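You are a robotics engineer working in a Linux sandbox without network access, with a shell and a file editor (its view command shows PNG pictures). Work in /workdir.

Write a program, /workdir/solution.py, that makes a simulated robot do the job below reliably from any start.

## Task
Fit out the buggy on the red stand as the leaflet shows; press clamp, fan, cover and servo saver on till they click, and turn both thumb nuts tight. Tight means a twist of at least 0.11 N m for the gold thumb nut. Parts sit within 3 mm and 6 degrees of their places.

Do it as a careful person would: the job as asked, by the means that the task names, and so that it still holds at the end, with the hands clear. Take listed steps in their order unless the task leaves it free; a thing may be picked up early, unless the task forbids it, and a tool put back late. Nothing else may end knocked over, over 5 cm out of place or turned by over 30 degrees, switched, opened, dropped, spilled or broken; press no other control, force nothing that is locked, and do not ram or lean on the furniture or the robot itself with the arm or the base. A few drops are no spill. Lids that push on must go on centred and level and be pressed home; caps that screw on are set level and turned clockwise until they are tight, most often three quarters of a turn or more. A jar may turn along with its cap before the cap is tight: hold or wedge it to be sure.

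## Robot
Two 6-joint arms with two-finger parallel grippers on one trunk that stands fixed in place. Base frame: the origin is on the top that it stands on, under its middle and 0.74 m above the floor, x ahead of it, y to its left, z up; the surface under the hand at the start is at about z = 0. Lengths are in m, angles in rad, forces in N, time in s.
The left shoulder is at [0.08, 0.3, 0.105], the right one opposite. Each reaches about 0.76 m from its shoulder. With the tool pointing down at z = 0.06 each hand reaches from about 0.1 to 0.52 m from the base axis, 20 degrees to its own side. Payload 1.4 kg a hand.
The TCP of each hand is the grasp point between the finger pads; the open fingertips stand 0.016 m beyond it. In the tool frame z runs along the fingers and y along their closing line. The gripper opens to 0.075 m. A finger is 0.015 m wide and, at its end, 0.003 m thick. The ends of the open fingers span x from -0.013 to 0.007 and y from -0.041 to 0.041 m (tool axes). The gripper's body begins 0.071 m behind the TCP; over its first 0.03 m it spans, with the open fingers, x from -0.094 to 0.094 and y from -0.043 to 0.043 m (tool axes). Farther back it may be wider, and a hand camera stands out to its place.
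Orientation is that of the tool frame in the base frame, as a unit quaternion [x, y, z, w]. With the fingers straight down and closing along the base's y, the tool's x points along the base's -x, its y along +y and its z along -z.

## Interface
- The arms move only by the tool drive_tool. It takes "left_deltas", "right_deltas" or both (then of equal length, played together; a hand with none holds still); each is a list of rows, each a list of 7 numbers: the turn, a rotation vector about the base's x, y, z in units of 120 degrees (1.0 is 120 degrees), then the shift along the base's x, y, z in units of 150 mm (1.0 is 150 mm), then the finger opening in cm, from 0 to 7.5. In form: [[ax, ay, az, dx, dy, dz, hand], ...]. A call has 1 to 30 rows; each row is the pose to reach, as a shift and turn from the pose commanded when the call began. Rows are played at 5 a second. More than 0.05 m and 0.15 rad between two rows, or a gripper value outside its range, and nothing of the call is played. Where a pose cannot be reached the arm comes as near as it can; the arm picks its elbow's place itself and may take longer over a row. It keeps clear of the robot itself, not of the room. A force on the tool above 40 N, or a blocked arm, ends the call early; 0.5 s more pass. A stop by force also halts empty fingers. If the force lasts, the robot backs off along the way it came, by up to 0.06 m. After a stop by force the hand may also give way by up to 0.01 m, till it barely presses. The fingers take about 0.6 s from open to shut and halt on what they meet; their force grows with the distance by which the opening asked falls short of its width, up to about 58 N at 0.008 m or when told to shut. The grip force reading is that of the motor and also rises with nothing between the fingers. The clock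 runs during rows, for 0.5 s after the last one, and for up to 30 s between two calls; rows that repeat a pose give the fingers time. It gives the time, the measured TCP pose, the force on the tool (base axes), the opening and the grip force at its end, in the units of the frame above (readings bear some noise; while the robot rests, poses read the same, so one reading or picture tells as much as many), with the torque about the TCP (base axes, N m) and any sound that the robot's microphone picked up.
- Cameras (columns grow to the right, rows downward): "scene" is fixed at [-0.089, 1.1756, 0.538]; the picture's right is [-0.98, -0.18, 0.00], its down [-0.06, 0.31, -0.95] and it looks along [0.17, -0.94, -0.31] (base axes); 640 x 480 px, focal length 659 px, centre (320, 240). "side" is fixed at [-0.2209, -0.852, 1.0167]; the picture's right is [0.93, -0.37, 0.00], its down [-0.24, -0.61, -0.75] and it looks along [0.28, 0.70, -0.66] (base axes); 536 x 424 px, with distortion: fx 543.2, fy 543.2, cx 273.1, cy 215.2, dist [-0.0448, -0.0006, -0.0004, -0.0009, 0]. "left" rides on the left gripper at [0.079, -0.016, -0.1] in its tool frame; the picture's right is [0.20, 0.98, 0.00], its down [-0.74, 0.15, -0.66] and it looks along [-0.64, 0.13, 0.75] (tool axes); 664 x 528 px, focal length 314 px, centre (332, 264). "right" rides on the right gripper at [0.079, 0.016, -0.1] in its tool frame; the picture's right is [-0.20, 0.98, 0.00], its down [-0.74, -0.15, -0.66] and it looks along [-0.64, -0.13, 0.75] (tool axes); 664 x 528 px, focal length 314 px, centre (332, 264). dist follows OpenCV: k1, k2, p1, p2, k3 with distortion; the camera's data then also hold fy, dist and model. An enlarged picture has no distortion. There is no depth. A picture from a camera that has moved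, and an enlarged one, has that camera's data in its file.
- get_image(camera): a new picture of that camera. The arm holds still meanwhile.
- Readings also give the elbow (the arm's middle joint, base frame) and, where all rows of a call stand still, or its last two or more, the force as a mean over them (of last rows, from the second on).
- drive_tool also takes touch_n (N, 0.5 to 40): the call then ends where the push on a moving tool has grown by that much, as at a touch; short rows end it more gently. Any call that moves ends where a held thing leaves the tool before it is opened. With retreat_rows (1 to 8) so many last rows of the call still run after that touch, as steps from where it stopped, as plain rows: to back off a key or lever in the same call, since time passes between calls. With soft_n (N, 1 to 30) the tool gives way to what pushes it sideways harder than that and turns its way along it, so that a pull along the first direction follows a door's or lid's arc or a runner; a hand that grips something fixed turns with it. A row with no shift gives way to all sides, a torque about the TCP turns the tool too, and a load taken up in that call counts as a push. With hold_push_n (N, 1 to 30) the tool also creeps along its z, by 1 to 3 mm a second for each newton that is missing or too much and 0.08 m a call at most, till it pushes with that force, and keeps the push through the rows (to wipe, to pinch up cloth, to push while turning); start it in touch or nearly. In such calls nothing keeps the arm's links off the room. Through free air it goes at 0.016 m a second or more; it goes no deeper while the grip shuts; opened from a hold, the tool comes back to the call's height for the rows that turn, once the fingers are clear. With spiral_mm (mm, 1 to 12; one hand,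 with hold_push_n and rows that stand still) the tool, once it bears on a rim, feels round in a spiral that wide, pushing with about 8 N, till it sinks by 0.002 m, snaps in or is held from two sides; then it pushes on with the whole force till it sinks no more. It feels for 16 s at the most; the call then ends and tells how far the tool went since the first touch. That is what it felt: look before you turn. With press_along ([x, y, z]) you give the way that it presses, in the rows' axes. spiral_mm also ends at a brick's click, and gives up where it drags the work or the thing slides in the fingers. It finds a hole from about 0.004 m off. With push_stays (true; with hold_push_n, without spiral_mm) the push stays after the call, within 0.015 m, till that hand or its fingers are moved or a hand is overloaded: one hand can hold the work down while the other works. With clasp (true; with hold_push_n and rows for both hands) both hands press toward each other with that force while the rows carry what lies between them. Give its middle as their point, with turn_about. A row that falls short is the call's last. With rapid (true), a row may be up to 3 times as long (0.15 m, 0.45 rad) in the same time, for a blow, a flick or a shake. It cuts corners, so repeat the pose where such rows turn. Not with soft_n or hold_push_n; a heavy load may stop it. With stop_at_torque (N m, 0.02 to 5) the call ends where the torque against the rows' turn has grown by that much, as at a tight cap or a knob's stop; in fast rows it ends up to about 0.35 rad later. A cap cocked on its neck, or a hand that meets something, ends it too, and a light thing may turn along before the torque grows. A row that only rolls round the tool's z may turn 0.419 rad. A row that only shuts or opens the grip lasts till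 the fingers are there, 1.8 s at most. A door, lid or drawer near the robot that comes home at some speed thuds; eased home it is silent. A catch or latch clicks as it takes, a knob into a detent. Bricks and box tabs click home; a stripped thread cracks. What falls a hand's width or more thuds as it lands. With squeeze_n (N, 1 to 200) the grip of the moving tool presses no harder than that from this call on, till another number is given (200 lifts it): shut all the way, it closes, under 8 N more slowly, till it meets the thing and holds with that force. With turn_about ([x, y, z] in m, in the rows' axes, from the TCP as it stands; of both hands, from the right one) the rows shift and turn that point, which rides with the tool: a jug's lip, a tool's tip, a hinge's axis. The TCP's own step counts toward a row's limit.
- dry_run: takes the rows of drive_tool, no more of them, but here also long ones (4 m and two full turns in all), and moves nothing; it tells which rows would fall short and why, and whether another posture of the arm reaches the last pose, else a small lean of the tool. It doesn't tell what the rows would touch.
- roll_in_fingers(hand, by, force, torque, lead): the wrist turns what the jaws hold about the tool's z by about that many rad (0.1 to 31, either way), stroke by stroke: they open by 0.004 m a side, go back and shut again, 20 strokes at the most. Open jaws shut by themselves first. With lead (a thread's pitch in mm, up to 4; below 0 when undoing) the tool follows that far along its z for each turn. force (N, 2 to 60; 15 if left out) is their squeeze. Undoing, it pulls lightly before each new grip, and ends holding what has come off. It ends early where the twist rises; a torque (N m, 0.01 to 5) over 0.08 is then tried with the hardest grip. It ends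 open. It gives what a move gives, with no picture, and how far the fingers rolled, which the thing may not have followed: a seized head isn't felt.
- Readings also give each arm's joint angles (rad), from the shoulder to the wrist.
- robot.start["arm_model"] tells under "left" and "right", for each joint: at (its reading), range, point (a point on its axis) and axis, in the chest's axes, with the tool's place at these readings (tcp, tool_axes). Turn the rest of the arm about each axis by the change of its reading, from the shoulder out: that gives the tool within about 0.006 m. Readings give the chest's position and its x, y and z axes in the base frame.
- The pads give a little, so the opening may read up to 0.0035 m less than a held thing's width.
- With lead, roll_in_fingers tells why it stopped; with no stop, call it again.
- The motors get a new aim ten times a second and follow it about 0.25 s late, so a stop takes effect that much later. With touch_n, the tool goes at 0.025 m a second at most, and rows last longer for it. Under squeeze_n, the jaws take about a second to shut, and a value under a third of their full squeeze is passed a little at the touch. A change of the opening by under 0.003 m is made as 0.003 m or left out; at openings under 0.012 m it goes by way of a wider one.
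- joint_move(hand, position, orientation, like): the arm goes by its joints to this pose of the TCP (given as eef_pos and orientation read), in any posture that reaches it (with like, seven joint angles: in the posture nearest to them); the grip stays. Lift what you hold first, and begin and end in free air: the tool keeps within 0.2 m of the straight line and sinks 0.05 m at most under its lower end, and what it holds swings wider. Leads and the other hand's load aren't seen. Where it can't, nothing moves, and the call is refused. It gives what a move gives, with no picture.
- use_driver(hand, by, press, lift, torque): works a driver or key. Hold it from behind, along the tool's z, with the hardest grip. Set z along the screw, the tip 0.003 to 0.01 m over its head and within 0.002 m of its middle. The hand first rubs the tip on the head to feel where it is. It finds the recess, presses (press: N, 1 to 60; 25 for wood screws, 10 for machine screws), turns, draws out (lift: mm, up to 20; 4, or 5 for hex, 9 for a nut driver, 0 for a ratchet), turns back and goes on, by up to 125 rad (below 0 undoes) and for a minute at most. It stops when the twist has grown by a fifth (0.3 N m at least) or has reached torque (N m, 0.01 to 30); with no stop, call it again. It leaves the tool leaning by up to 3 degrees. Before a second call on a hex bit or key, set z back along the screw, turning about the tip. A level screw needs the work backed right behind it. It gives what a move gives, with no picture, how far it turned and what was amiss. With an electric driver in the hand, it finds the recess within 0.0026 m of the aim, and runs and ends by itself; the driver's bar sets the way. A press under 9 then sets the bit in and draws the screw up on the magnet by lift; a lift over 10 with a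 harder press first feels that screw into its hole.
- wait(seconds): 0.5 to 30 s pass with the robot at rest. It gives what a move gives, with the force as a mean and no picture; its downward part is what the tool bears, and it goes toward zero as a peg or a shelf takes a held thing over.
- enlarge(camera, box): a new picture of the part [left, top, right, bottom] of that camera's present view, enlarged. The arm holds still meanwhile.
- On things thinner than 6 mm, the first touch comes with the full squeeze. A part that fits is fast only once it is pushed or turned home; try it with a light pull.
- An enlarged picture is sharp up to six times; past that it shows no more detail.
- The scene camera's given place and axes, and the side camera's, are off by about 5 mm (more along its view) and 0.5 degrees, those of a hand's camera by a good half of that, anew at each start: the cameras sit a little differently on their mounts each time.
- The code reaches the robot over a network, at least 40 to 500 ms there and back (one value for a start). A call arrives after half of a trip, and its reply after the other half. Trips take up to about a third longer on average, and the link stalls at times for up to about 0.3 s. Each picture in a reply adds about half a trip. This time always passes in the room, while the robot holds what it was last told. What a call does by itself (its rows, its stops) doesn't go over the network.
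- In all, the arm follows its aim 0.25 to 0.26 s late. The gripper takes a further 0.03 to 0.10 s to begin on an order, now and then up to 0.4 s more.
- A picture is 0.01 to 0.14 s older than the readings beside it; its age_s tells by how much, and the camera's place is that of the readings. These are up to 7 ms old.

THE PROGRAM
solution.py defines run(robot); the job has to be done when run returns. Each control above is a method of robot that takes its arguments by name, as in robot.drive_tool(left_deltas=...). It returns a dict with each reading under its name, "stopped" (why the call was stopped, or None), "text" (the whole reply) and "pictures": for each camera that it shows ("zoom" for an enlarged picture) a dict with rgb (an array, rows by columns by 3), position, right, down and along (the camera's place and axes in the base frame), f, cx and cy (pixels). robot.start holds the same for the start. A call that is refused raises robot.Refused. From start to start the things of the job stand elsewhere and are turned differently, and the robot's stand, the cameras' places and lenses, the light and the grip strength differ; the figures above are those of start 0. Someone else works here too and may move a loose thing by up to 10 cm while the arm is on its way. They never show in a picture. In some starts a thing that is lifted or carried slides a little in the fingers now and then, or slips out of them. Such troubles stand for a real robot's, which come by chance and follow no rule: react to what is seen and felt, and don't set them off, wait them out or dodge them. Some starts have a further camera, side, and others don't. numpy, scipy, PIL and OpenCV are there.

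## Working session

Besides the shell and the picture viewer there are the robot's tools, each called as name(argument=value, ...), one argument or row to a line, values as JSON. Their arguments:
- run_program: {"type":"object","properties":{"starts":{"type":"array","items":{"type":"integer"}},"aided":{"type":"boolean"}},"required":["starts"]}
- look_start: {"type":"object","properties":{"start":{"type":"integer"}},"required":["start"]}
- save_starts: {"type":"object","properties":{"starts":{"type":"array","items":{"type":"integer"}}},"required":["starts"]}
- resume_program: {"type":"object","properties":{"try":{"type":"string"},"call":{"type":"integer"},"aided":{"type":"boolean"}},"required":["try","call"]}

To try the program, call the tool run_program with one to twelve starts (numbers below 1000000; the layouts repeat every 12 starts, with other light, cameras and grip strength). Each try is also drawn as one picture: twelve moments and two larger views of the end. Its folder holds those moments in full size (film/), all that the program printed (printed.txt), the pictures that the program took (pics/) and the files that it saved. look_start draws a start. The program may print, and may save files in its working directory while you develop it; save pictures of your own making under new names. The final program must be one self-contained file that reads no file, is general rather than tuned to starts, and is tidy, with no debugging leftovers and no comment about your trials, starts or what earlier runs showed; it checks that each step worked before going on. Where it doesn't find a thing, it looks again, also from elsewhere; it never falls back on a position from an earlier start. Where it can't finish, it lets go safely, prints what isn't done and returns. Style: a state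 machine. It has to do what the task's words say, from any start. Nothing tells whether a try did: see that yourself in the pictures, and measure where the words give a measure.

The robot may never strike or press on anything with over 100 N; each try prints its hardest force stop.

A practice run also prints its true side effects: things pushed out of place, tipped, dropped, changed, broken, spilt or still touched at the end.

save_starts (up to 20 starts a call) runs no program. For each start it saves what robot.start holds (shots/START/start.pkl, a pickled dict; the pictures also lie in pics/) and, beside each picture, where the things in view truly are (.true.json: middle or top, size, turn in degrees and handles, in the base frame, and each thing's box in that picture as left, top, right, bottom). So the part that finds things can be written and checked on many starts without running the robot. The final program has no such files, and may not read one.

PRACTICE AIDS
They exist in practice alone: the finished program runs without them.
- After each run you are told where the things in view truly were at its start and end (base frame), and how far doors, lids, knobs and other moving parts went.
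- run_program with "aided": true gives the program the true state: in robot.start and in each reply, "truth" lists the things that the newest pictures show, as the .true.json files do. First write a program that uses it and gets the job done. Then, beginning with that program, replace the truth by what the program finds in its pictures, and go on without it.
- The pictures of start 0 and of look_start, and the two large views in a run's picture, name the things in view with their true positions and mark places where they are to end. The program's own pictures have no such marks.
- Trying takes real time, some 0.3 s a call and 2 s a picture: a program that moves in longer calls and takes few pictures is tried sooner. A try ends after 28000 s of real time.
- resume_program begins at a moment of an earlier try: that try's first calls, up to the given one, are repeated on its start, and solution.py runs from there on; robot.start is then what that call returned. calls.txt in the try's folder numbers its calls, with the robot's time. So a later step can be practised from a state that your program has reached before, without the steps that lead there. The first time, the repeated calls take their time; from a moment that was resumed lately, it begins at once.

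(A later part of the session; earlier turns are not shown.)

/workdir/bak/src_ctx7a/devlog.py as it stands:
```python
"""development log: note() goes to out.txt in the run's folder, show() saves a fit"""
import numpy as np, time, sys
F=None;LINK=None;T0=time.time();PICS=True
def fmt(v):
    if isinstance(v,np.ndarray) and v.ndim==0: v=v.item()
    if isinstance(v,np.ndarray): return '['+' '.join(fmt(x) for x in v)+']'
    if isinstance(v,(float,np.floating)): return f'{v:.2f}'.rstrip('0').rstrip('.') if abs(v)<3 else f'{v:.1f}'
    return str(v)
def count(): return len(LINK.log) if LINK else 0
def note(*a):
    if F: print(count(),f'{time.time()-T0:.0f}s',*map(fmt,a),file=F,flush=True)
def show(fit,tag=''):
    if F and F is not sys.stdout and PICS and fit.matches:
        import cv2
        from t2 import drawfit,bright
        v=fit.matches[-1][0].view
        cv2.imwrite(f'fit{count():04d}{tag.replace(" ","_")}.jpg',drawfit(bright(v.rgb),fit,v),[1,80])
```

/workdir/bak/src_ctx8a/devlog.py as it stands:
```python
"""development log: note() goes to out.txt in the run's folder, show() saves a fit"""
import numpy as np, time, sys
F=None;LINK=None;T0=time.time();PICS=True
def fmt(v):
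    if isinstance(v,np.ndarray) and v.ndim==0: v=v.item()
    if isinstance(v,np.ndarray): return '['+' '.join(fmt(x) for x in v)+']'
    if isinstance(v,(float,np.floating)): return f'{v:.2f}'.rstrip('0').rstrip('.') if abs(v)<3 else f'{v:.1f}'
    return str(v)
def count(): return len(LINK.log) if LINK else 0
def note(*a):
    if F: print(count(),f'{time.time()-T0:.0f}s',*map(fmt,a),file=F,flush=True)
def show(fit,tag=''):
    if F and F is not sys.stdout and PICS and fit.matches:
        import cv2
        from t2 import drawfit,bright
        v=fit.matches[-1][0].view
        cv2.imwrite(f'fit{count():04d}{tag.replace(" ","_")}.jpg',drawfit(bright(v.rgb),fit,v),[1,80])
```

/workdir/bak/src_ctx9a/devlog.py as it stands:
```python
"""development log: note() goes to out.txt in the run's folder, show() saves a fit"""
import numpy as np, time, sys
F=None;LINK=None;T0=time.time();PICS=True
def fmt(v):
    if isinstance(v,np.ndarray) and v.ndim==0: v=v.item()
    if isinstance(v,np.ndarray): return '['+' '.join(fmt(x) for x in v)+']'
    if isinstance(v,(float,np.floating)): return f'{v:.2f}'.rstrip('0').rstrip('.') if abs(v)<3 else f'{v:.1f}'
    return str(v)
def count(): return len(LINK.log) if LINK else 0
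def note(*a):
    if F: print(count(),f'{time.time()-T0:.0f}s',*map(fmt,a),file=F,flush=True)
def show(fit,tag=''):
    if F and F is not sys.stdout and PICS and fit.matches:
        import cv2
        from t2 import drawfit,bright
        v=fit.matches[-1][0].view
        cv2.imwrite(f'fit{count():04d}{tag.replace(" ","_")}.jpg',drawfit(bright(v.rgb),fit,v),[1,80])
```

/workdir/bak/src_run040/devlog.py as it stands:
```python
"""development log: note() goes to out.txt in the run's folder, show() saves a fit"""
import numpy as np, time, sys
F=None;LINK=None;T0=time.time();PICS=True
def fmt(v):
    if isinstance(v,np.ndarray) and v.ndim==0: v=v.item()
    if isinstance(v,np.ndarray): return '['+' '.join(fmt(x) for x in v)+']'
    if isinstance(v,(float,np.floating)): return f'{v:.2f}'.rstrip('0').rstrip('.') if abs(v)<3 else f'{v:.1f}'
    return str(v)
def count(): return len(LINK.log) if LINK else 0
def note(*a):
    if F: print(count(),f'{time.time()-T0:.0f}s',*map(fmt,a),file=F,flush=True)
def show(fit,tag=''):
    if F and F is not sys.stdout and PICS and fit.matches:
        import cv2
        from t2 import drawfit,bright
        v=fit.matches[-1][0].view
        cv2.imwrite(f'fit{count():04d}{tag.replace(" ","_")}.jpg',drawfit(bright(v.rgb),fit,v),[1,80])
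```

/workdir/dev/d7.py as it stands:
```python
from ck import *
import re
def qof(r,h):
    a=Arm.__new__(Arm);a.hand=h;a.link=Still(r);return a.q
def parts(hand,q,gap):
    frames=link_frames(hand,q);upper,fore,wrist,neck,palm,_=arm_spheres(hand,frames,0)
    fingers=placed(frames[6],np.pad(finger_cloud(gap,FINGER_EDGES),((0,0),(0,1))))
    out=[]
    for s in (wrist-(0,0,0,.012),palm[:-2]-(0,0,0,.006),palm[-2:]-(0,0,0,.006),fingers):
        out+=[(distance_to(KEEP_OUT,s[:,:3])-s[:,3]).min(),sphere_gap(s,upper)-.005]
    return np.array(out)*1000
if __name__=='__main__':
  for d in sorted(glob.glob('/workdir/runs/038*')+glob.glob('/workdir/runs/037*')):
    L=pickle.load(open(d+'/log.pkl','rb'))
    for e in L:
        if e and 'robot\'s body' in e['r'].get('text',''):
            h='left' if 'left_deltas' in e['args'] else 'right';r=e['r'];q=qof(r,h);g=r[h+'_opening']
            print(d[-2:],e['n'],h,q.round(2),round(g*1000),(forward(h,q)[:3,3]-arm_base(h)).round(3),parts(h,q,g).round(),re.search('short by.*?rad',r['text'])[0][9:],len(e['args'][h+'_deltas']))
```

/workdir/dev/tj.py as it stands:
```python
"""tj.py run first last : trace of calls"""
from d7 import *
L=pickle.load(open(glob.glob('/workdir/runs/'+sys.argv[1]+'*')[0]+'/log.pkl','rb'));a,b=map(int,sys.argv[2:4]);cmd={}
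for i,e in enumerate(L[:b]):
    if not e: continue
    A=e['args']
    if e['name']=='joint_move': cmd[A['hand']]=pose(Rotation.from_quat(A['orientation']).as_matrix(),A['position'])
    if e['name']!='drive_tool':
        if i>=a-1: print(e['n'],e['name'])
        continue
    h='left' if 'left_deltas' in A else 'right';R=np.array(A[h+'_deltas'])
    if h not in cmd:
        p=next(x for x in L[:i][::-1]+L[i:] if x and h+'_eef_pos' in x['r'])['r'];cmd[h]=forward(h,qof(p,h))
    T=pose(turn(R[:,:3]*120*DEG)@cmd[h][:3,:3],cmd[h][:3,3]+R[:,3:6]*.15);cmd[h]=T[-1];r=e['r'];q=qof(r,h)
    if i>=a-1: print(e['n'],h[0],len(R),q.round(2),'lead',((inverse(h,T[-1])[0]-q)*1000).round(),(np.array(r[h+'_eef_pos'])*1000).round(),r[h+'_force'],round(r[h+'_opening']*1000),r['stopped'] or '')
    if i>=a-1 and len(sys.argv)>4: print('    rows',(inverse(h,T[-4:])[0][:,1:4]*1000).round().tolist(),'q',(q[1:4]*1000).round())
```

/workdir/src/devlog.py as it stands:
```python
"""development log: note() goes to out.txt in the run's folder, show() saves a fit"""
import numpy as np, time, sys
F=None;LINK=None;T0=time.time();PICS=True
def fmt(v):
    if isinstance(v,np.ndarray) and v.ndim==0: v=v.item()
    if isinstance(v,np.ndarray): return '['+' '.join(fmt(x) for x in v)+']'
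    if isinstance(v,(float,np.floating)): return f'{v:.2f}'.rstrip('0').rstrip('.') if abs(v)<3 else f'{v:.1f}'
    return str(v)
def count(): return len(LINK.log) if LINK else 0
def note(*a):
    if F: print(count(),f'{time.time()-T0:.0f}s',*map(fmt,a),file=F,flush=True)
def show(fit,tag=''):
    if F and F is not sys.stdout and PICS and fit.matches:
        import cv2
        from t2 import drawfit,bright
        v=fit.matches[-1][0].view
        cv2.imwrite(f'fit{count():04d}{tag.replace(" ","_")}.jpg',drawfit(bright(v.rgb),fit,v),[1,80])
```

```bash
cd /workdir; cat dev/r.py; for s in 57 59 62 66; do echo == $s; grep -n -B7 -A6 "left the tool\|held thing" runs/040_start$s/out.txt | cut -c1-200; done
```

```text
"""experiment runner: logging link, checkpoints, aided survey"""
import zlib,sys,os,pickle,time,copyreg,glob,traceback
sys.path[:0]=['/workdir/src','/workdir/dev']
import devlog
from s10_finder import *
from devtruth import *
from f1 import BB
from x import true_parts
np.set_printoptions(precision=4,suppress=True,linewidth=170)
def kind_named(n): return next(k for k in KIT if k.name==n)
copyreg.pickle(Kind,lambda k:(kind_named,(k.name,)))
def rebuild(c,d):
    o=c.__new__(c);o.__dict__.update(d);return o
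copyreg.pickle(Table,lambda t:(rebuild,(Table,{k:v for k,v in vars(t).items() if k!='clutter'})))
def unzipped(d):
    d=dict(d);d['colours']=np.frombuffer(zlib.decompress(d['colours']),np.int32).reshape(d['size'][::-1]);return rebuild(Record,d)
copyreg.pickle(Record,lambda r:(unzipped,({**vars(r),'colours':zlib.compress(r.colours.tobytes(),1)},)))
copyreg.pickle(type(BUGGY),lambda x:(the_buggy,()))
def the_buggy(): return BUGGY
def start_no(): return int(os.getcwd().split('start')[-1])
def nolink(): return None
class LogLink(Link):
    limit=1500
    def __init__(s,robot,n=0):
        super().__init__(robot);s.start=start_no();s.log=[None]*n;s.seen={};s.truth=None;s.chassis=BB(start_no());s.take(robot.start)
        devlog.LINK=s;devlog.F=open('out.txt','w');devlog.T0=time.time()
    def __reduce__(s): return nolink,()
    def take(s,r):
        if r.get('truth'):
            s.truth=r['truth']
            for t in s.truth:
                if kind_of(t): s.seen[t['name'],tuple(t['centre']) if 'gold' in t['name'] else 0]=t
                if t['name']=='buggy chassis': s.chassis=flat(*t['centre'][:2],0,(t['yaw']+90)*DEG)@flat(0,-.009)
    def call(s,name,**k):
        if time.time()-devlog.T0>s.limit: raise TimeoutError('dev limit')
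        t=time.time();r=super().call(name,**k);s.take(r)
        s.log.append(dict(n=len(s.log)+1,name=name,args=k,r={a:b for a,b in r.items() if a!='pictures'},dt=time.time()-t))
        if r.get('heard') or r.get('stopped'): note('   HEARD',r.get('heard'),r.get('stopped'))
        if 'out of reach' in r['text']: note('   REACH',r['text'].split('as far as the arm can')[1].split('\n')[0])
        return r
    def save(s): pickle.dump(s.log,open('log.pkl','wb'))
def checkpoint(L,state,tag=''):
    L.call('wait',seconds=.5);pickle.dump(state,open(f'ck{len(L.log)}.pkl','wb'));note('CHECKPOINT',tag)
def restore(robot,path):
    n=int(path.split('ck')[-1]);L=LogLink(robot,n);b=pickle.load(open(glob.glob('/workdir/runs/'+path.replace('/','*/')+'.pkl')[0],'rb'))
    for a in getattr(b,'bench',b).arms.values(): a.link=L
    return L,b
def opts(b,p,where,seated=False): return [Options(b.planned_space(a,p),p.kind,where,seated) for a in b.arms.values()]
def lean(h): return round(np.degrees(np.arccos(min(1,-h.tool[2,2]))))
from s11_job import *
class Aided(Job):
    stop=None;marks=('choose','seat')
    def attempt(s,state):
        n=state.__name__
        s.troubles-=n=='recover'
        if n=='give_up' or s.troubles<0 or n=='search' and s.rounds>6 or s.stop and s.stop(s,n): checkpoint(devlog.LINK,(s.__dict__,n),f'{n} {s.step}');return None
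        if n in s.marks and not getattr(s,'resumed',0): checkpoint(devlog.LINK,(s.__dict__,n),f'{n} {s.step}')
        s.resumed=0;return super().attempt(state)
def mend(job):
    """attributes that older checkpoints lack"""
    for k,v in dict(link=devlog.LINK,placed=False,clicks=0,rakings=0,wanted=[MOTOR],stuck=None,pushed=None,trouble=None,unsurveyed=None).items(): job.__dict__.setdefault(k,v)
    for a in job.bench.arms.values(): a.__dict__.setdefault('failures',[]);a.__dict__.setdefault('shyness',.005)
    t=job.bench.table
    if not hasattr(t,'beyond'): t.beyond=np.zeros_like(t.bare);t.trim();t.lean_back()
def go_on(robot,path=None,stop=None,cls=Aided,step=None,limit=1500,troubles=6,profile=False):
    """runs the job from a checkpoint ('013/ck45') or from the start"""
    if path:
        n=int(path.split('ck')[-1]);L=LogLink(robot,n);D=pickle.load(open(glob.glob('/workdir/runs/'+path.replace('/','*/')+'.pkl')[0],'rb'))
        if isinstance(D,Bench): job=cls.__new__(cls);job.bench=D;job.step=job.setbacks=0;name='choose'
        else: job=cls.__new__(cls);job.__dict__.update(D[0] if isinstance(D[0],dict) else D[0].__dict__);name=D[1]
        for a in job.bench.arms.values(): a.link=L
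        job.resumed=1;mend(job);job.link=L
        if step is not None: job.step=step
    else: L=LogLink(robot);job=cls(L);name='locate'
    cls.stop=staticmethod(stop) if stop else None;L.limit=limit;job.troubles=troubles;cv2.setNumThreads(1)
    if profile:
        import cProfile;pr=cProfile.Profile();pr.enable()
    try: job.run(getattr(job,name))
    except Exception: traceback.print_exc(file=devlog.F)
    finally:
        L.save();note('END cpu',time.process_time(),'step',job.step)
        if profile: pr.dump_stats('prof.bin')
    return job
== 57
362-436 1497s    truth cover at [32.0 31.0 53.0] yaw -180.0 tilt 0 | error [-0.22 0.33 0.1] -0.07
363-436 1497s home? 0.72 0.23 [0.17 -0.27] -0.07
364-437 1499s CHECKPOINT choose 6
365-437 1500s MOVE servo left 0 0 > 0 0 seat 0 tip [0 0 18.0] w 20.0
366-439 1502s part servo 0.95 369 [-1.51 -0.57 -0.4] [-0.04 0 0.12]
367-439 1503s    truth servo at [-196.0 98.0 21.0] yaw -66.0 tilt 0 | error [-0.24 -0.61 -0.4] -0.3
368-446 1506s grip [1.3 0.38 2.2] 19.3 20.0 53.6 [-0.2 0.8 0.5]
369:447 1507s    HEARD None stopped in row 5 (left hand): the held thing left the tool; the commanded pose is now the measured one
370:448 1508s TROUBLE the left arm stopped: stopped in row 5 (left hand): the held thing left the tool; the commanded pose is now the measured one
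371-452 1516s buggy left 0.76 457 [0.05 1.73 1.05 0.51 -2.96 6.5]
372-452 1518s part servo 0.87 502 [-0.73 0.11 -0.48] [-0.02 -0.07 0.41]
373-452 1518s    cand servo 0.44 0.87 502 TRUE [1.18 -0.71] 0
374-452 1520s part servo 0.16 569 [-0.79 -0.45 -0.14] [0.03 -0.05 7.6]
375-452 1520s    cand servo 0.36 0.16 569 TURNED [-2.64 -1.89] 22
376-452 1520s identified 0.58 servo
== 59
301-330 1448s grip [-0.84 -0.25 -0.41] 11.2 11.5 50.6 [-1 0 0]
302-331 1449s lifted 11.2 [-1.6 0.4 -1.5] [0.49 0.17 -0.19]
303-335 1496s load strap 0.91 170 [-0.88 0.14 0.23] [-0.24 -0.65 0.28]
304-335 1496s buggy left 0.55 370 [0.83 -1.28 4.7 -26.4 -0.64 6.0]
305-338 1498s raked [-11.0 11.0 0] [-0.31 -0.66 0.13 -0.39 0.37 0.31] [3.2 -0.5 0.1]
306-339 1499s raked [-21.9 21.9 0] [-0.9 0.63 -0.73 -0.14 0.57 -0.04] [2.2 0.1 -0.8]
307-340 1507s aside 1.58 [-200.0 65.0 0]
308:342 1559s    HEARD None stopped in row 14 (left hand): the held thing left the tool; the commanded pose is now the measured one
309:343 1560s TROUBLE the left arm stopped: stopped in row 14 (left hand): the held thing left the tool; the commanded pose is now the measured one
310-347 1569s buggy left 0.88 332 [-0.63 0.13 0.01 0.66 0.08 4.3]
311-347 1573s part strap 0.9 524 [2.91 -2.19 -0.69] [0.12 0 1.16]
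312-347 1573s    cand strap 0.88 0.9 524 TRUE [0.45 -0.51] 0
313-347 1574s part strap 0.92 525 [-2.86 -1.47 -0.72] [0.11 0.06 0.77]
314-347 1574s    cand strap 0.85 0.92 525 TRUE [0.48 -0.57] 0
315-347 1576s part strap 0.99 525 [3.3 -1.29 -0.68] [0.12 0.01 -0.09]
== 62
279-190 1196s    truth motor at [34.0 -68.0 63.0] yaw -2 tilt 18 | error [-0.24 -0.12 -0.89] 0.86
280-190 1196s home? 0.32 1.66 [0.64 -0.03] -1.14
281-191 1197s CHECKPOINT choose 1
282-191 1231s MOVE clamp right 1.32 0 > 0.31 0 [97.0 -218.3 12.9] 0 tip [-5.0 0 6.5] w 43.8
283-193 1237s part clamp 0.92 419 [1.54 -2.14 -0.49] [0.19 0.03 -0.28]
284-193 1237s    truth clamp at [102.0 -215.0 13.0] yaw -180.0 tilt 90 | error [1.11 -0.36 -0.6] -81.3
285-200 1241s grip [0.65 0.12 1.14] 42.4 43.8 58.0 [-0.7 -1 -0.2]
286:201 1242s    HEARD None stopped in row 6 (right hand): the held thing left the tool; the commanded pose is now the measured one
287:202 1242s TROUBLE the right arm stopped: stopped in row 6 (right hand): the held thing left the tool; the commanded pose is now the measured one
288-206 1248s buggy right 0.6 254 [2.32 -1.8 -0.89 -2.18 -3.7 -1.1]
289-206 1252s part clamp 0.57 432 [-0.27 0.68 -0.56] [0.25 -0.52 -3.7]
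290-206 1252s    cand clamp 0.9 0.57 432 TURNED [5.2 -9.8] 90
291-206 1254s part clamp 0.5 411 [0.13 -3.3 0.01] [0.17 -0.36 -3.5]
292-206 1254s    cand clamp 0.84 0.5 411 TURNED [8.5 -7.5] 179
293-206 1256s part clamp 0.23 313 [-0.98 -2.13 -0.09] [-0 -0.02 9.7]
== 66
156-119 954s identified 0.7 thumb nut
157-119 954s missing []
158-120 954s CHECKPOINT choose 0
159-120 980s MOVE motor right 2.45 32.0 > 2.29 32.0 [-225.0 15.0 0] 0 tip [-10.0 2.65 13.8] w 36.0
160-122 990s part motor 0.61 586 [-1.29 -2.22 0.78] [-0.38 -0.02 -0.59]
161-122 990s    truth motor at [265.0 -241.0 18.0] yaw -88.0 tilt 0 | error [-0.06 -0.25 0.81] -0.51
162-128 994s grip [0.21 1.27 -0.95] 35.0 36.0 56.5 [-2 0.6 0]
163:129 995s    HEARD None stopped in row 6 (right hand): the held thing left the tool; the commanded pose is now the measured one
164:130 996s TROUBLE the right arm stopped: stopped in row 6 (right hand): the held thing left the tool; the commanded pose is now the measured one
165-134 1001s buggy right 0 0 [-0 -0 0 0 0 0]
166-134 1006s part motor 0.59 423 [-4.3 1.84 1.16] [-0.23 0.08 21.0]
167-134 1006s    cand motor 0.65 0.59 423 TRUE [-0.55 -2.45] 1
168-134 1007s part motor 0.6 416 [-3.1 0.48 1.17] [-0.23 -0.03 -8.2]
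169-134 1007s    cand motor 0.65 0.6 416 TRUE [-0.58 -2.44] 1
170-134 1009s part motor 0.31 544 [-0.73 1.53 0.26] [-0.1 0.02 10.4]
--
176-135 1018s rake motor [303.4 -236.6 18.0] inf
177-136 1019s CHECKPOINT choose 0
178-136 1040s MOVE motor right 15.9 34.0 > 3.2 34.0 [-225.0 15.0 0] 0 tip [-10.0 2.65 13.8] w 36.0
179-138 1047s part motor 0.57 528 [0.23 0.24 1.51] [-0.16 -0 0.12]
180-138 1047s    truth motor at [304.0 -236.0 18.0] yaw -89.0 tilt 93 | error [-0.37 0.25 1.52] -0.41
181-144 1051s grip [-0.14 0.16 -0.46] 35.0 36.0 56.4 [-3.1 -0.4 0.1]
182-145 1053s lifted 35.0 [0.4 -0.3 -2.7] [-0.97 -0.19 -7.0]
183:146 1058s    HEARD thud stopped in row 9 (right hand): the held thing left the tool; the commanded pose is now the measured one
184:147 1059s TROUBLE the right arm stopped: stopped in row 9 (right hand): the held thing left the tool; the commanded pose is now the measured one
185-151 1067s buggy right 0 0 [0 -0 0 0 0 0]
186-151 1067s identified 0 None
187-152 1067s CHECKPOINT choose 0
188-152 1068s missing ['motor']
189-152 1072s explore 2002.0 5522.6
190-154 1074s buggy right 0.59 264 [-0.58 0.94 0.6 1.06 -7.1 4.7]
```

```bash
cd /workdir; sed -n 150,223p src/s3_models.py; cat src/s6_arm.py
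```

```text
                pinches=[(0, 47, spots([0], (-36, 36, -47, 47, -58, 58), [9]))])


def strap_kind():
    shape = Shape([block('blue', 20, 178, (0, 2.4)), block('blue', 11.4, 43.3, (2.4, 13.1))],
                  [block('blue', 2.5, 126, (2.4, 4))] + [disc('any', 2, 8, 0, 2.45, (0, y), 12) for y in (-80, 80)])
    return Kind('strap', shape, [(-36, 0, 67)], [(0, 11.5, spots([0], (0, -13, 13), [6]))], 11, turns=2)


def nut_kind():
    rough = [disc('any', 2, 6, 11.6, 12.05, sides=12), disc('any', 2, 12, 0, 1.8, sides=12)]
    shape = Shape([disc('gold', 2, 20, 1.8, 12, sides=24)], rough, 0.992)
    return Kind('thumb nut', shape, [(-36, -80, 70), (-36, 80, 70)], [(0, 20, spots([0], [0], (4, 6)))], 8, turns=24, drop=4.5)


MOTOR, CLAMP, CONTROLLER, FAN, RECEIVER, COVER, SERVO, SAVER, PACK, STRAP, NUT = KIT = (
    motor_kind(), clamp_kind(), controller_kind(), fan_kind(), receiver_kind(), cover_kind(), servo_kind(), saver_kind(),
    pack_kind(), strap_kind(), nut_kind())

# ----------------------------------------------------------------------------------------------------------------------
# The robot's own shape
# ----------------------------------------------------------------------------------------------------------------------
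MAST = Shape([], [disc('any', 2, 104, 0, 40), disc('any', 2, 76, 40, 75), rod('any', (0, 0, 50), (-172, 0, 555), 44)])
ARM_FOOT = Shape([], [block('any', 74, 202, (0, 4)), disc('any', 2, 76, 0, 130)])
KEEP_OUT = [(Shape([], [block('any', 78, 204, (0, 65)), disc('any', 2, 76, 0, 130)]), flat(*arm_base(hand)[:2])) for hand in HANDS]
KEEP_OUT.append((Shape([], [disc('any', 2, 102, 0, 56), disc('any', 2, 72, 56, 93), rod('any', (0, 0, 50), (-172, 0, 555), 64)]),
                 np.eye(4)))
SHOULDER = np.array([[13, 0, 0, 54]]) * MM
FINGERTIP = 0.016
FINGER_SECTIONS = ((16, -5, 6, 0, 3.1), (-10.6, -29.9, 6.3, 1.3, 7.7), (-53.4, -64.8, 6.8, 3.3, 25.2), (-60, -90, 6.9, 3.6, 25.2))


def finger_solids(gap):
    """One finger in the tool's frame; each section gives z, the span in x and the span outward from the closing plane."""
    rings = [[(x, gap / 2 + y, z) for x in (back, front) for y in (inner, outer)]
             for z, back, front, inner, outer in FINGER_SECTIONS]
    return [('hand', np.array(a + b)) for a, b in zip(rings, rings[1:])]


@functools.lru_cache(maxsize=40)
def hand_shape(gap):
    """The gripper as its camera sees it, with the fingers `gap` mm apart."""
    body = [block('any', (-94, 9), gap + 50, (-71, -60.1)), block('any', (-94, 9), 90, (-95, -71))]
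    return Shape(mirrored(finger_solids(gap), 1), body)


def beads(start, end, radius):
    """Spheres (x, y, z, radius) along a line, from mm to m."""
    count = int(norm(np.subtract(end, start)) / radius) + 2
    return np.c_[np.linspace(start, end, count), np.full(count, radius)] * MM


def finger_points():
    finger = Shape(finger_solids(0) + [block('hand', (-94, 9), (0, 25), (-71, -60))])
    fine, coarse = finger.surface(3 * MM)[0], finger.surface(9 * MM)[0]
    points = np.vstack([fine[fine[:, 2] > -0.004], coarse[coarse[:, 2] <= -0.004], finger.corners])
    return points[np.unique(np.rint(points / (2 * MM)), axis=0, return_index=True)[1]]


FINGER_POINTS = finger_points()
FINGER_EDGES = np.vstack([np.linspace(*np.split(corners, 2), 3).reshape(-1, 3) for _, corners in finger_solids(0)]) * MM
LINK_SPHERES = (
    (1, beads((0, 0, 40), (0, 0, 264), 38)),
    (2, np.vstack([beads((0, 0, 0), (-55, 0, 30), 46), beads((-60, 0, 60), (-60, 0, 245), 37)])),
    (3, np.vstack([beads((0, 0, 0), (0, 0, 74), 42), beads((-40, 0, 74), (-62, 0, 74), 42)])),
    (5, beads((0, 0, 20), (0, 0, 62), 32)),
)


@functools.cache
def palm_spheres(hand):
    rows = [beads((-82, y, -84), (-3, y, -84), 15) for y in (-32, -11, 11, 32)]
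    y = -16 * SIDE[hand]
    return np.vstack(rows + [beads((-15, y, -124), (66, y, -116), 11), beads((82, y, -106), (86, y, -108), 19)])
from s5_planning import *  # DEV

# ----------------------------------------------------------------------------------------------------------------------
# An arm: its true kinematics, learnt from pictures of the buggy, its motion and its camera
# ----------------------------------------------------------------------------------------------------------------------
OPEN = 0.075
LINK_WEIGHTS = ((1, 12.2, (0, 0, 0.132)), (2, 8.3, (-0.054, 0, 0.122)), (3, 4.5, (0, 0, 0.055)), (4, 3.4, (0, 0, 0)),
                (5, 5.4, (0.005, 0, 0.07)))
JOINT_LAG = np.array([0.004, 0.014, 0.007, 0.007, 0.010, 0.005])
JOINT_STIFFNESS = np.array([80, 80, 80, 10, 10, 10])
JOINT_LEVERS = np.array([0.35, 0.35, 0.3, 0.25, 0.18, 0.06])
JOINT_PLAY = np.array([0.002, 0.002, 0.002, 0.003, 0.003, 0.004])
ERROR_SPREAD = np.r_[0.025, 0.025, 0.01, 0.006, 0.008, 0.02,        # the arm's foot: shift and turn
                     0.001, 0.012, 0.012, 0.06, 0.06, 0.06,         # the joints' zeros
                     0.001, 0.002, 0.003, 0.008, 0.008, 0.005,      # the joints' give, rad per N m
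                     0.0015, 0.0015, 0.0015, 0.005, 0.005, 0.001]   # the hand on the wrist: shift and turn


class Trouble(Exception):
    """A step did not go as it should."""


class Stopped(Trouble):
    """The robot has ended a move early."""


class Link:
    """The connection to the robot, with its latest readings."""

    def __init__(self, robot):
        self.robot, self.state, self.clicks = robot, robot.start, 0

    def call(self, name, **arguments):
        try:
            reply = getattr(self.robot, name)(**arguments)
        except self.robot.Refused as refusal:
            raise Trouble(f'{name} was refused: {refusal}') from None
        self.clicks += any(sound in str(reply.get('heard')) for sound in ('click', 'snap'))
        if 'left_eef_pos' in reply:
            self.state = reply
        return reply


def camera_of(picture):
    return pose(squared_up(np.array([picture[k] for k in ('right', 'down', 'along')]).T), picture['position'])


def gravity_torques(frames):
    moment, weight, torques = 0, 0, []
    for k, mass, centre in reversed(LINK_WEIGHTS):
        moment, weight = moment + mass * apply(frames[k], centre), weight + mass
        lever, axis = moment - weight * frames[k][..., :3, 3], frames[k][..., :3, JOINT_AXES[k]]
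        torques.append(lever[..., 0] * axis[..., 1] - lever[..., 1] * axis[..., 0])
    return np.stack([0 * torques[0]] + torques[::-1], -1)


class Sight:
    """Pictures taken from one posture, and where the camera then stood."""

    def __init__(self, arm, views, q):
        self.arm, self.views, self.q, self.gap = arm, views, q, arm.gap
        self.camera = arm.tool(q) @ arm.mount
        self.located = False

    @property
    def tool(self):
        return self.camera @ inv(self.arm.mount)

    @property
    def hand(self):
        return hand_shape(round(self.gap / MM)), inv(self.arm.mount)

    def seen(self, things):
        """(shape, pose) pairs as the camera has them, and the hand."""
        return [(shape, inv(self.camera) @ where) for shape, where in things] + [self.hand]


class Arm:
    def __init__(self, link, hand):
        self.link, self.hand = link, hand
        self.stated_mount = inv(forward(hand, self.q)) @ camera_of(link.state['pictures'][hand])
        self.commanded, self.grip, self.load, self.held = self.q, OPEN, None, None
        self.sag, self.push = np.zeros(6), np.zeros(6)
        self.unlearn()
        self.take_heart()

    def unlearn(self):
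        self.origin, self.errors, self.mount = np.eye(4), np.zeros(len(ERROR_SPREAD)), camera_mount(self.hand)
        self.covariance, self.fixes = np.diag(ERROR_SPREAD ** 2), []

    def take_heart(self):
        """Forgets the poses in which something has gone wrong, and keeps no farther off the robot's body than usual."""
        self.failures, self.shyness = [], 0.005

    def reading(self, name):
        return np.array(self.link.state[f'{self.hand}_{name}'], float)

    @property
    def q(self):
        """The joint readings, refined by the finer reading of the tool's place."""
        a, s = self.reading('joint angles'), -SIDE[self.hand]
        q = np.array([s * a[0], a[1], a[3], a[4], s * (a[5] - np.pi / 2), s * a[6]])
        slopes = jacobian(self.hand, q)[:3]
        miss = self.reading('eef_pos') - forward(self.hand, q)[:3, 3]
        return q + slopes.T @ np.linalg.solve(slopes @ slopes.T + 0.02 * np.eye(3), miss)

    @property
    def gap(self):
        return float(self.reading('opening'))

    @property
    def base(self):
        return self.origin @ nudge(self.errors[:6])

    # Kinematics

    def bend(self, q, errors):
        """How far the true joint angles lie from their readings."""
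        return errors[6:12] + errors[12:18] * gravity_torques(link_frames(self.hand, q + errors[6:12]))

    def frames(self, q, errors=None):
        errors = self.errors if errors is None else errors
        base = self.origin @ nudge(errors[:6])
        frames = [base @ frame for frame in link_frames(self.hand, q + self.bend(q, errors))]
        return frames[:-1] + [frames[-1] @ nudge(errors[18:])]

    def tool(self, q=None):
        return self.frames(self.q if q is None else q)[-1]

    def solve(self, tools):
        """The joint readings at which the tool truly has these poses, and their distance from the limits."""
        true, margin = inverse(self.hand, inv(self.base) @ tools @ inv(nudge(self.errors[18:])))
        q = true - self.errors[6:12]
        for _ in range(2):
            q = true - self.bend(q, self.errors)
        return q, np.minimum(margin, np.minimum(q - LOWER, UPPER - q).min(-1))

    def misses(self, q, buggy, errors):
        """By what step the buggy, seen at these poses in the camera, lies off the world's origin."""
        return step_of(self.frames(q, errors)[-1] @ self.mount @ buggy)

    def slopes(self, q, buggy):
        here = self.misses(q, buggy, self.errors)
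        steps = np.eye(len(self.errors)) * 1e-5
        return here, np.stack([(self.misses(q, buggy, self.errors + step) - here) / 1e-5 for step in steps], -1)

    @staticmethod
    def scatter(slopes):
        """The covariance that the play in the joints leaves."""
        play = slopes[..., 6:12] * JOINT_PLAY
        return play @ np.swapaxes(play, -1, -2) + np.diag(np.square([0.0003] * 3 + [0.001] * 3))

    def doubt(self, sight):
        """The covariance of the world's pose in a sight."""
        slopes = self.slopes(sight.q, inv(sight.camera))[1]
        return slopes @ self.covariance @ slopes.T + self.scatter(slopes)

    def learn(self, q, fit):
        """Adds one sighting of the buggy and fits the arm's errors to all of them."""
        self.fixes.append((q, fit.where, fit.information))
        postures, seen, information = map(np.array, zip(*self.fixes))
        for _ in range(3):
            miss, slopes = self.slopes(postures, seen)
            weight = np.linalg.solve(np.eye(6) + information @ self.scatter(slopes), information)
            if len(self.fixes) > 4:
                weight /= 1 + np.einsum('ni,nij,nj->n', miss, weight, miss)[:, None, None] / 40
            weighted = np.swapaxes(slopes, 1, 2) @ weight
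            self.covariance = np.linalg.inv((weighted @ slopes).sum(0) + np.diag(ERROR_SPREAD ** -2.0))
            self.errors -= self.covariance @ (np.einsum('nij,nj->i', weighted, miss) + self.errors / ERROR_SPREAD ** 2)

    # Motion

    def rows(self, commands, grip=None, **options):
        """Plays joint commands, one to a row."""
        self.grip = self.grip if grip is None else grip
        commands = np.clip(commands, LOWER, UPPER)
        for first in range(0, len(commands), 30):
            start, tools = forward(self.hand, self.commanded), forward(self.hand, commands[first:first + 30])
            turns = turn_of(tools[:, :3, :3] @ start[:3, :3].T) / (120 * DEG)
            shifts = (tools[:, :3, 3] - start[:3, 3]) / 0.15
            rows = np.c_[turns, shifts, np.full(len(tools), np.clip(self.grip, 0, OPEN) * 100)]
            reply = self.link.call('drive_tool', **{f'{self.hand}_deltas': rows.tolist()}, **options)
            self.commanded = commands[first + len(tools) - 1]
            if reply['stopped'] or 'out of reach' in reply['text']:
                self.shyness += 0.004 * ("robot's body" in reply['text'])
                self.relax()
                raise Stopped(f'the {self.hand} arm stopped: {reply["stopped"] or "a pose was out of reach"}')

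    def relax(self):
        """Commands the posture that the arm is in, which takes all force off it."""
        self.commanded, self.push = self.q, np.zeros(6)
        tool = forward(self.hand, self.commanded)
        self.link.call('joint_move', hand=self.hand, position=tool[:3, 3].tolist(),
                       orientation=Rotation.from_matrix(tool[:3, :3]).as_quat().tolist(),
                       like=self.reading('joint angles').tolist())

    def play(self, commands, grip=None, **options):
        """Plays commands with as many rows between them as a row's limits ask for."""
        rows = [self.commanded]
        for q in np.clip(commands, LOWER, UPPER):
            for count in itertools.count(1):
                way = np.linspace(rows[-1], q, count + 1)
                tools = forward(self.hand, way)
                distance, angle = apart(tools[:-1], tools[1:])
                if distance.max() < 0.045 and angle.max() < 0.14:
                    break
            rows += list(way[1:])
        self.rows(rows[1:], grip, **options)

    def follow(self, way, grip=None, push=0, **options):
        """Moves through postures, leading each joint by as much as its friction makes it trail."""
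        lead, commands = np.clip(self.commanded - self.q - self.offset(self.q) - self.push, -JOINT_LAG, JOINT_LAG), []
        for a, b in zip([self.q, *way], way):
            lead = np.clip(lead + 4 * (b - a), -JOINT_LAG, JOINT_LAG)
            commands.append(b + 0.9 * lead + self.offset(b))
        pushes, self.push = np.linspace(self.push, push + np.zeros(6), len(way) + 1)[1:], push + np.zeros(6)
        self.play(commands + pushes, grip, **options)

    def glide(self, tools, step=0.012, grip=None, force=None, point=None):
        """Moves the tool on straight lines through some poses, by `step` a row, and builds up a force at a point."""
        way = []
        for a, b in zip([self.tool(), *tools], tools):
            distance, angle = apart(a, b)
            way += list(between(a, b, np.linspace(0, 1, int(max(distance, 0.15 * angle) / step) + 2)[1:]))
        way = self.solve(np.array(way))[0]
        self.follow(way, grip, 0 if force is None else self.bearing(way[-1], force, point))

    def settle(self, tool, tolerance, tries=3):
        """Works the joints through their friction till the tool has a pose; its height may be twice as far off.

        After so many tries it goes on only while the tool is far off.
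        """
        goal = self.solve(tool)[0]
        for allowed in [tolerance] * tries + [tolerance + 0.0012] * 3:
            q, here = self.q, self.tool()
            if norm((here - tool)[:3, 3] * (1, 1, 0.5)) < allowed and apart(here, tool)[1] < 15 * allowed:
                return
            sign, off = np.sign(goal - q), np.abs(goal - q) * JOINT_LEVERS > 0.0003
            first = np.where(off, q + self.offset(q) + 0.6 * sign * JOINT_LAG, self.commanded)
            last = np.where(off, goal + self.offset(q) + 0.85 * sign * JOINT_LAG, self.commanded)
            self.play(np.linspace(first, last, 3))
            moved = (self.q - q) * sign > 0.001
            self.sag = self.sag + off * np.where(moved, 0.4 * (goal - self.q), 0.0015 * sign)

    def bearing(self, q, force, point=None):
        """How far the joints' commands have to lie beyond a posture for the tool to bear on a point with a force."""
        lever = np.zeros(3) if point is None else point - self.tool(q)[:3, 3]
        return np.r_[force, np.cross(lever, force)] @ jacobian(self.hand, q + self.errors[6:12]) / JOINT_STIFFNESS

    def offset(self, q):
        """What is added to a command to bear the load, and for the sag that has been found in this posture."""
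        return self.sag + (self.bearing(q, Z * self.load.kind.weight) if self.load else 0)

    def set_grip(self, gap, squeeze=200):
        self.rows([self.commanded] * 2, gap, squeeze_n=squeeze)

    # Pictures

    def picture(self, box=None):
        if box is None:
            return self.link.call('get_image', camera=self.hand)['pictures'][self.hand]
        return self.link.call('enlarge', camera=self.hand, box=[float(v) for v in box])['pictures']['zoom']

    def look(self, boxes=(None,)):
        pictures = [self.picture(box) for box in boxes]
        q = inverse(self.hand, camera_of(pictures[0]) @ inv(self.stated_mount))[0]
        return Sight(self, [View(picture) for picture in pictures], q)


LENS = np.array([332, 264, 313.8])


def box_round(points, least=2.0, most=5.0):
    """The box of a hand camera's picture that shows points given in the camera's frame, enlarged within bounds."""
    pixels = points[:, :2] / np.maximum(points[:, 2:], 0.02) * LENS[2] + LENS[:2]
    low, high = pixels.min(0), pixels.max(0)
    half = LENS[:2] / np.clip((2 * LENS[:2] / (high - low + 1)).min(), least, most)
    middle = np.clip((low + high) / 2, half, 2 * LENS[:2] - half)
    return [*(middle - half), *(middle + half)]


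def cameras_facing(target, distances, elevations, azimuths, pixel=(332, 115)):
    """Camera poses, in every spin, that show the target at a given pixel."""
    distance, elevation, azimuth, spin = [
        a.ravel() for a in np.meshgrid(distances, elevations, azimuths, np.arange(24) * 15 * DEG)]
    ray = unit(np.r_[pixel - LENS[:2], LENS[2]])
    to_axis = turn(unit(np.cross(ray, Z)) * np.arccos(ray[2]))
    aim = rot(2, azimuth) @ rot(1, -np.pi / 2 - elevation)
    return pose(aim @ rot(2, spin) @ to_axis, target - distance[:, None] * aim[:, :, 2])
```

```bash
cd /workdir; for d in runs/03[6-9]* runs/040* runs/01[0-9]* runs/02*; do n=$(grep -c "HEARD.*left the tool" $d/out.txt 2>/dev/null); m=$(grep -c " lifted " $d/out.txt 2>/dev/null); echo -n "$(basename $d):$n/$m "; done; echo; python dev/tj.py 040_start66 144 147 | cut -c1-330;python dev/tj.py 040_start59 340 343 | cut -c1-330
```

```text
036_start38:0/0 036_start39:0/0 036_start44:0/1 036_start45:0/0 036_start46:0/2 036_start47:0/0 037_start46:0/18 037_start47:0/19 038_start48:0/7 038_start49:0/14 038_start50:1/11 038_start51:0/27 038_start52:0/25 038_start53:0/28 038_start54:0/8 038_start55:0/23 039_start14:0/0 039_start15:0/0 039_start16:0/0 039_start17:0/0 039_start18:0/0 040_start56:0/20 040_start57:1/21 040_start58:0/22 040_start59:1/17 040_start60:0/22 040_start62:1/21 040_start63:0/26 040_start64:0/28 040_start65:0/22 040_start66:2/1 040_start67:0/21 010_start7:0/0 011_start7:0/0 012_start7:0/0 013_start1:0/0 014_start1:0/1 015_start1:1/1 016_start1:0/4 017_start1:0/4 018_start1:0/7 019_start1:0/0 020_start1:0/0 021_start11:0/0 022_start11:0/0 023_start11:0/6 024_start11:0/2 025_start11:0/0 026_start11:0/0 027_start11:0/0 028_start11:0/1 
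144 r 2 [ 0.2   0.78  1.31  0.47 -0.09  1.77] lead [-2. 15. -7. -8. -0. -4.] [ 621. -130.   28.] [-3.1, -0.4, 0.1] 35 
145 r 12 [ 0.24  0.61  1.47  0.49 -0.07  1.8 ] lead [  2. -28. -25.  -7.   1.   9.] [ 583. -117.   60.] [0.4, -0.3, -2.7] 35 
146 r 30 [ 0.2   0.19  1.19  0.44 -0.02  1.73] lead [ 657.   -5.  285.  173. -304. -546.] [ 573. -147.  416.] [-1.0, 0.2, -2.4] 0 stopped in row 9 (right hand): the held thing left the tool; the commanded pose is now the measured one
147 joint_move
340 l 8 [ 0.07  0.67  1.51  1.47  0.39 -0.64] lead [  1.  13. -16.  16. -12.   4.] [346. 232.  48.] [-2.3, -1.0, 0.7] 11 
341 l 30 [-1.79 -0.36  1.49  1.42 -0.49  0.88] lead [  0.  -4. -11.  -7.  -5.   9.] [118.  68. 325.] [-0.2, -1.7, 1.8] 11 
342 l 14 [-2.25 -0.03  2.34  1.16 -0.57  0.95] lead [ 5.  0.  9. -6.  7. 17.] [ 61. 111.  72.] [0.2, -0.2, 0.8] 0 stopped in row 14 (left hand): the held thing left the tool; the commanded pose is now the measured one
343 joint_move
```

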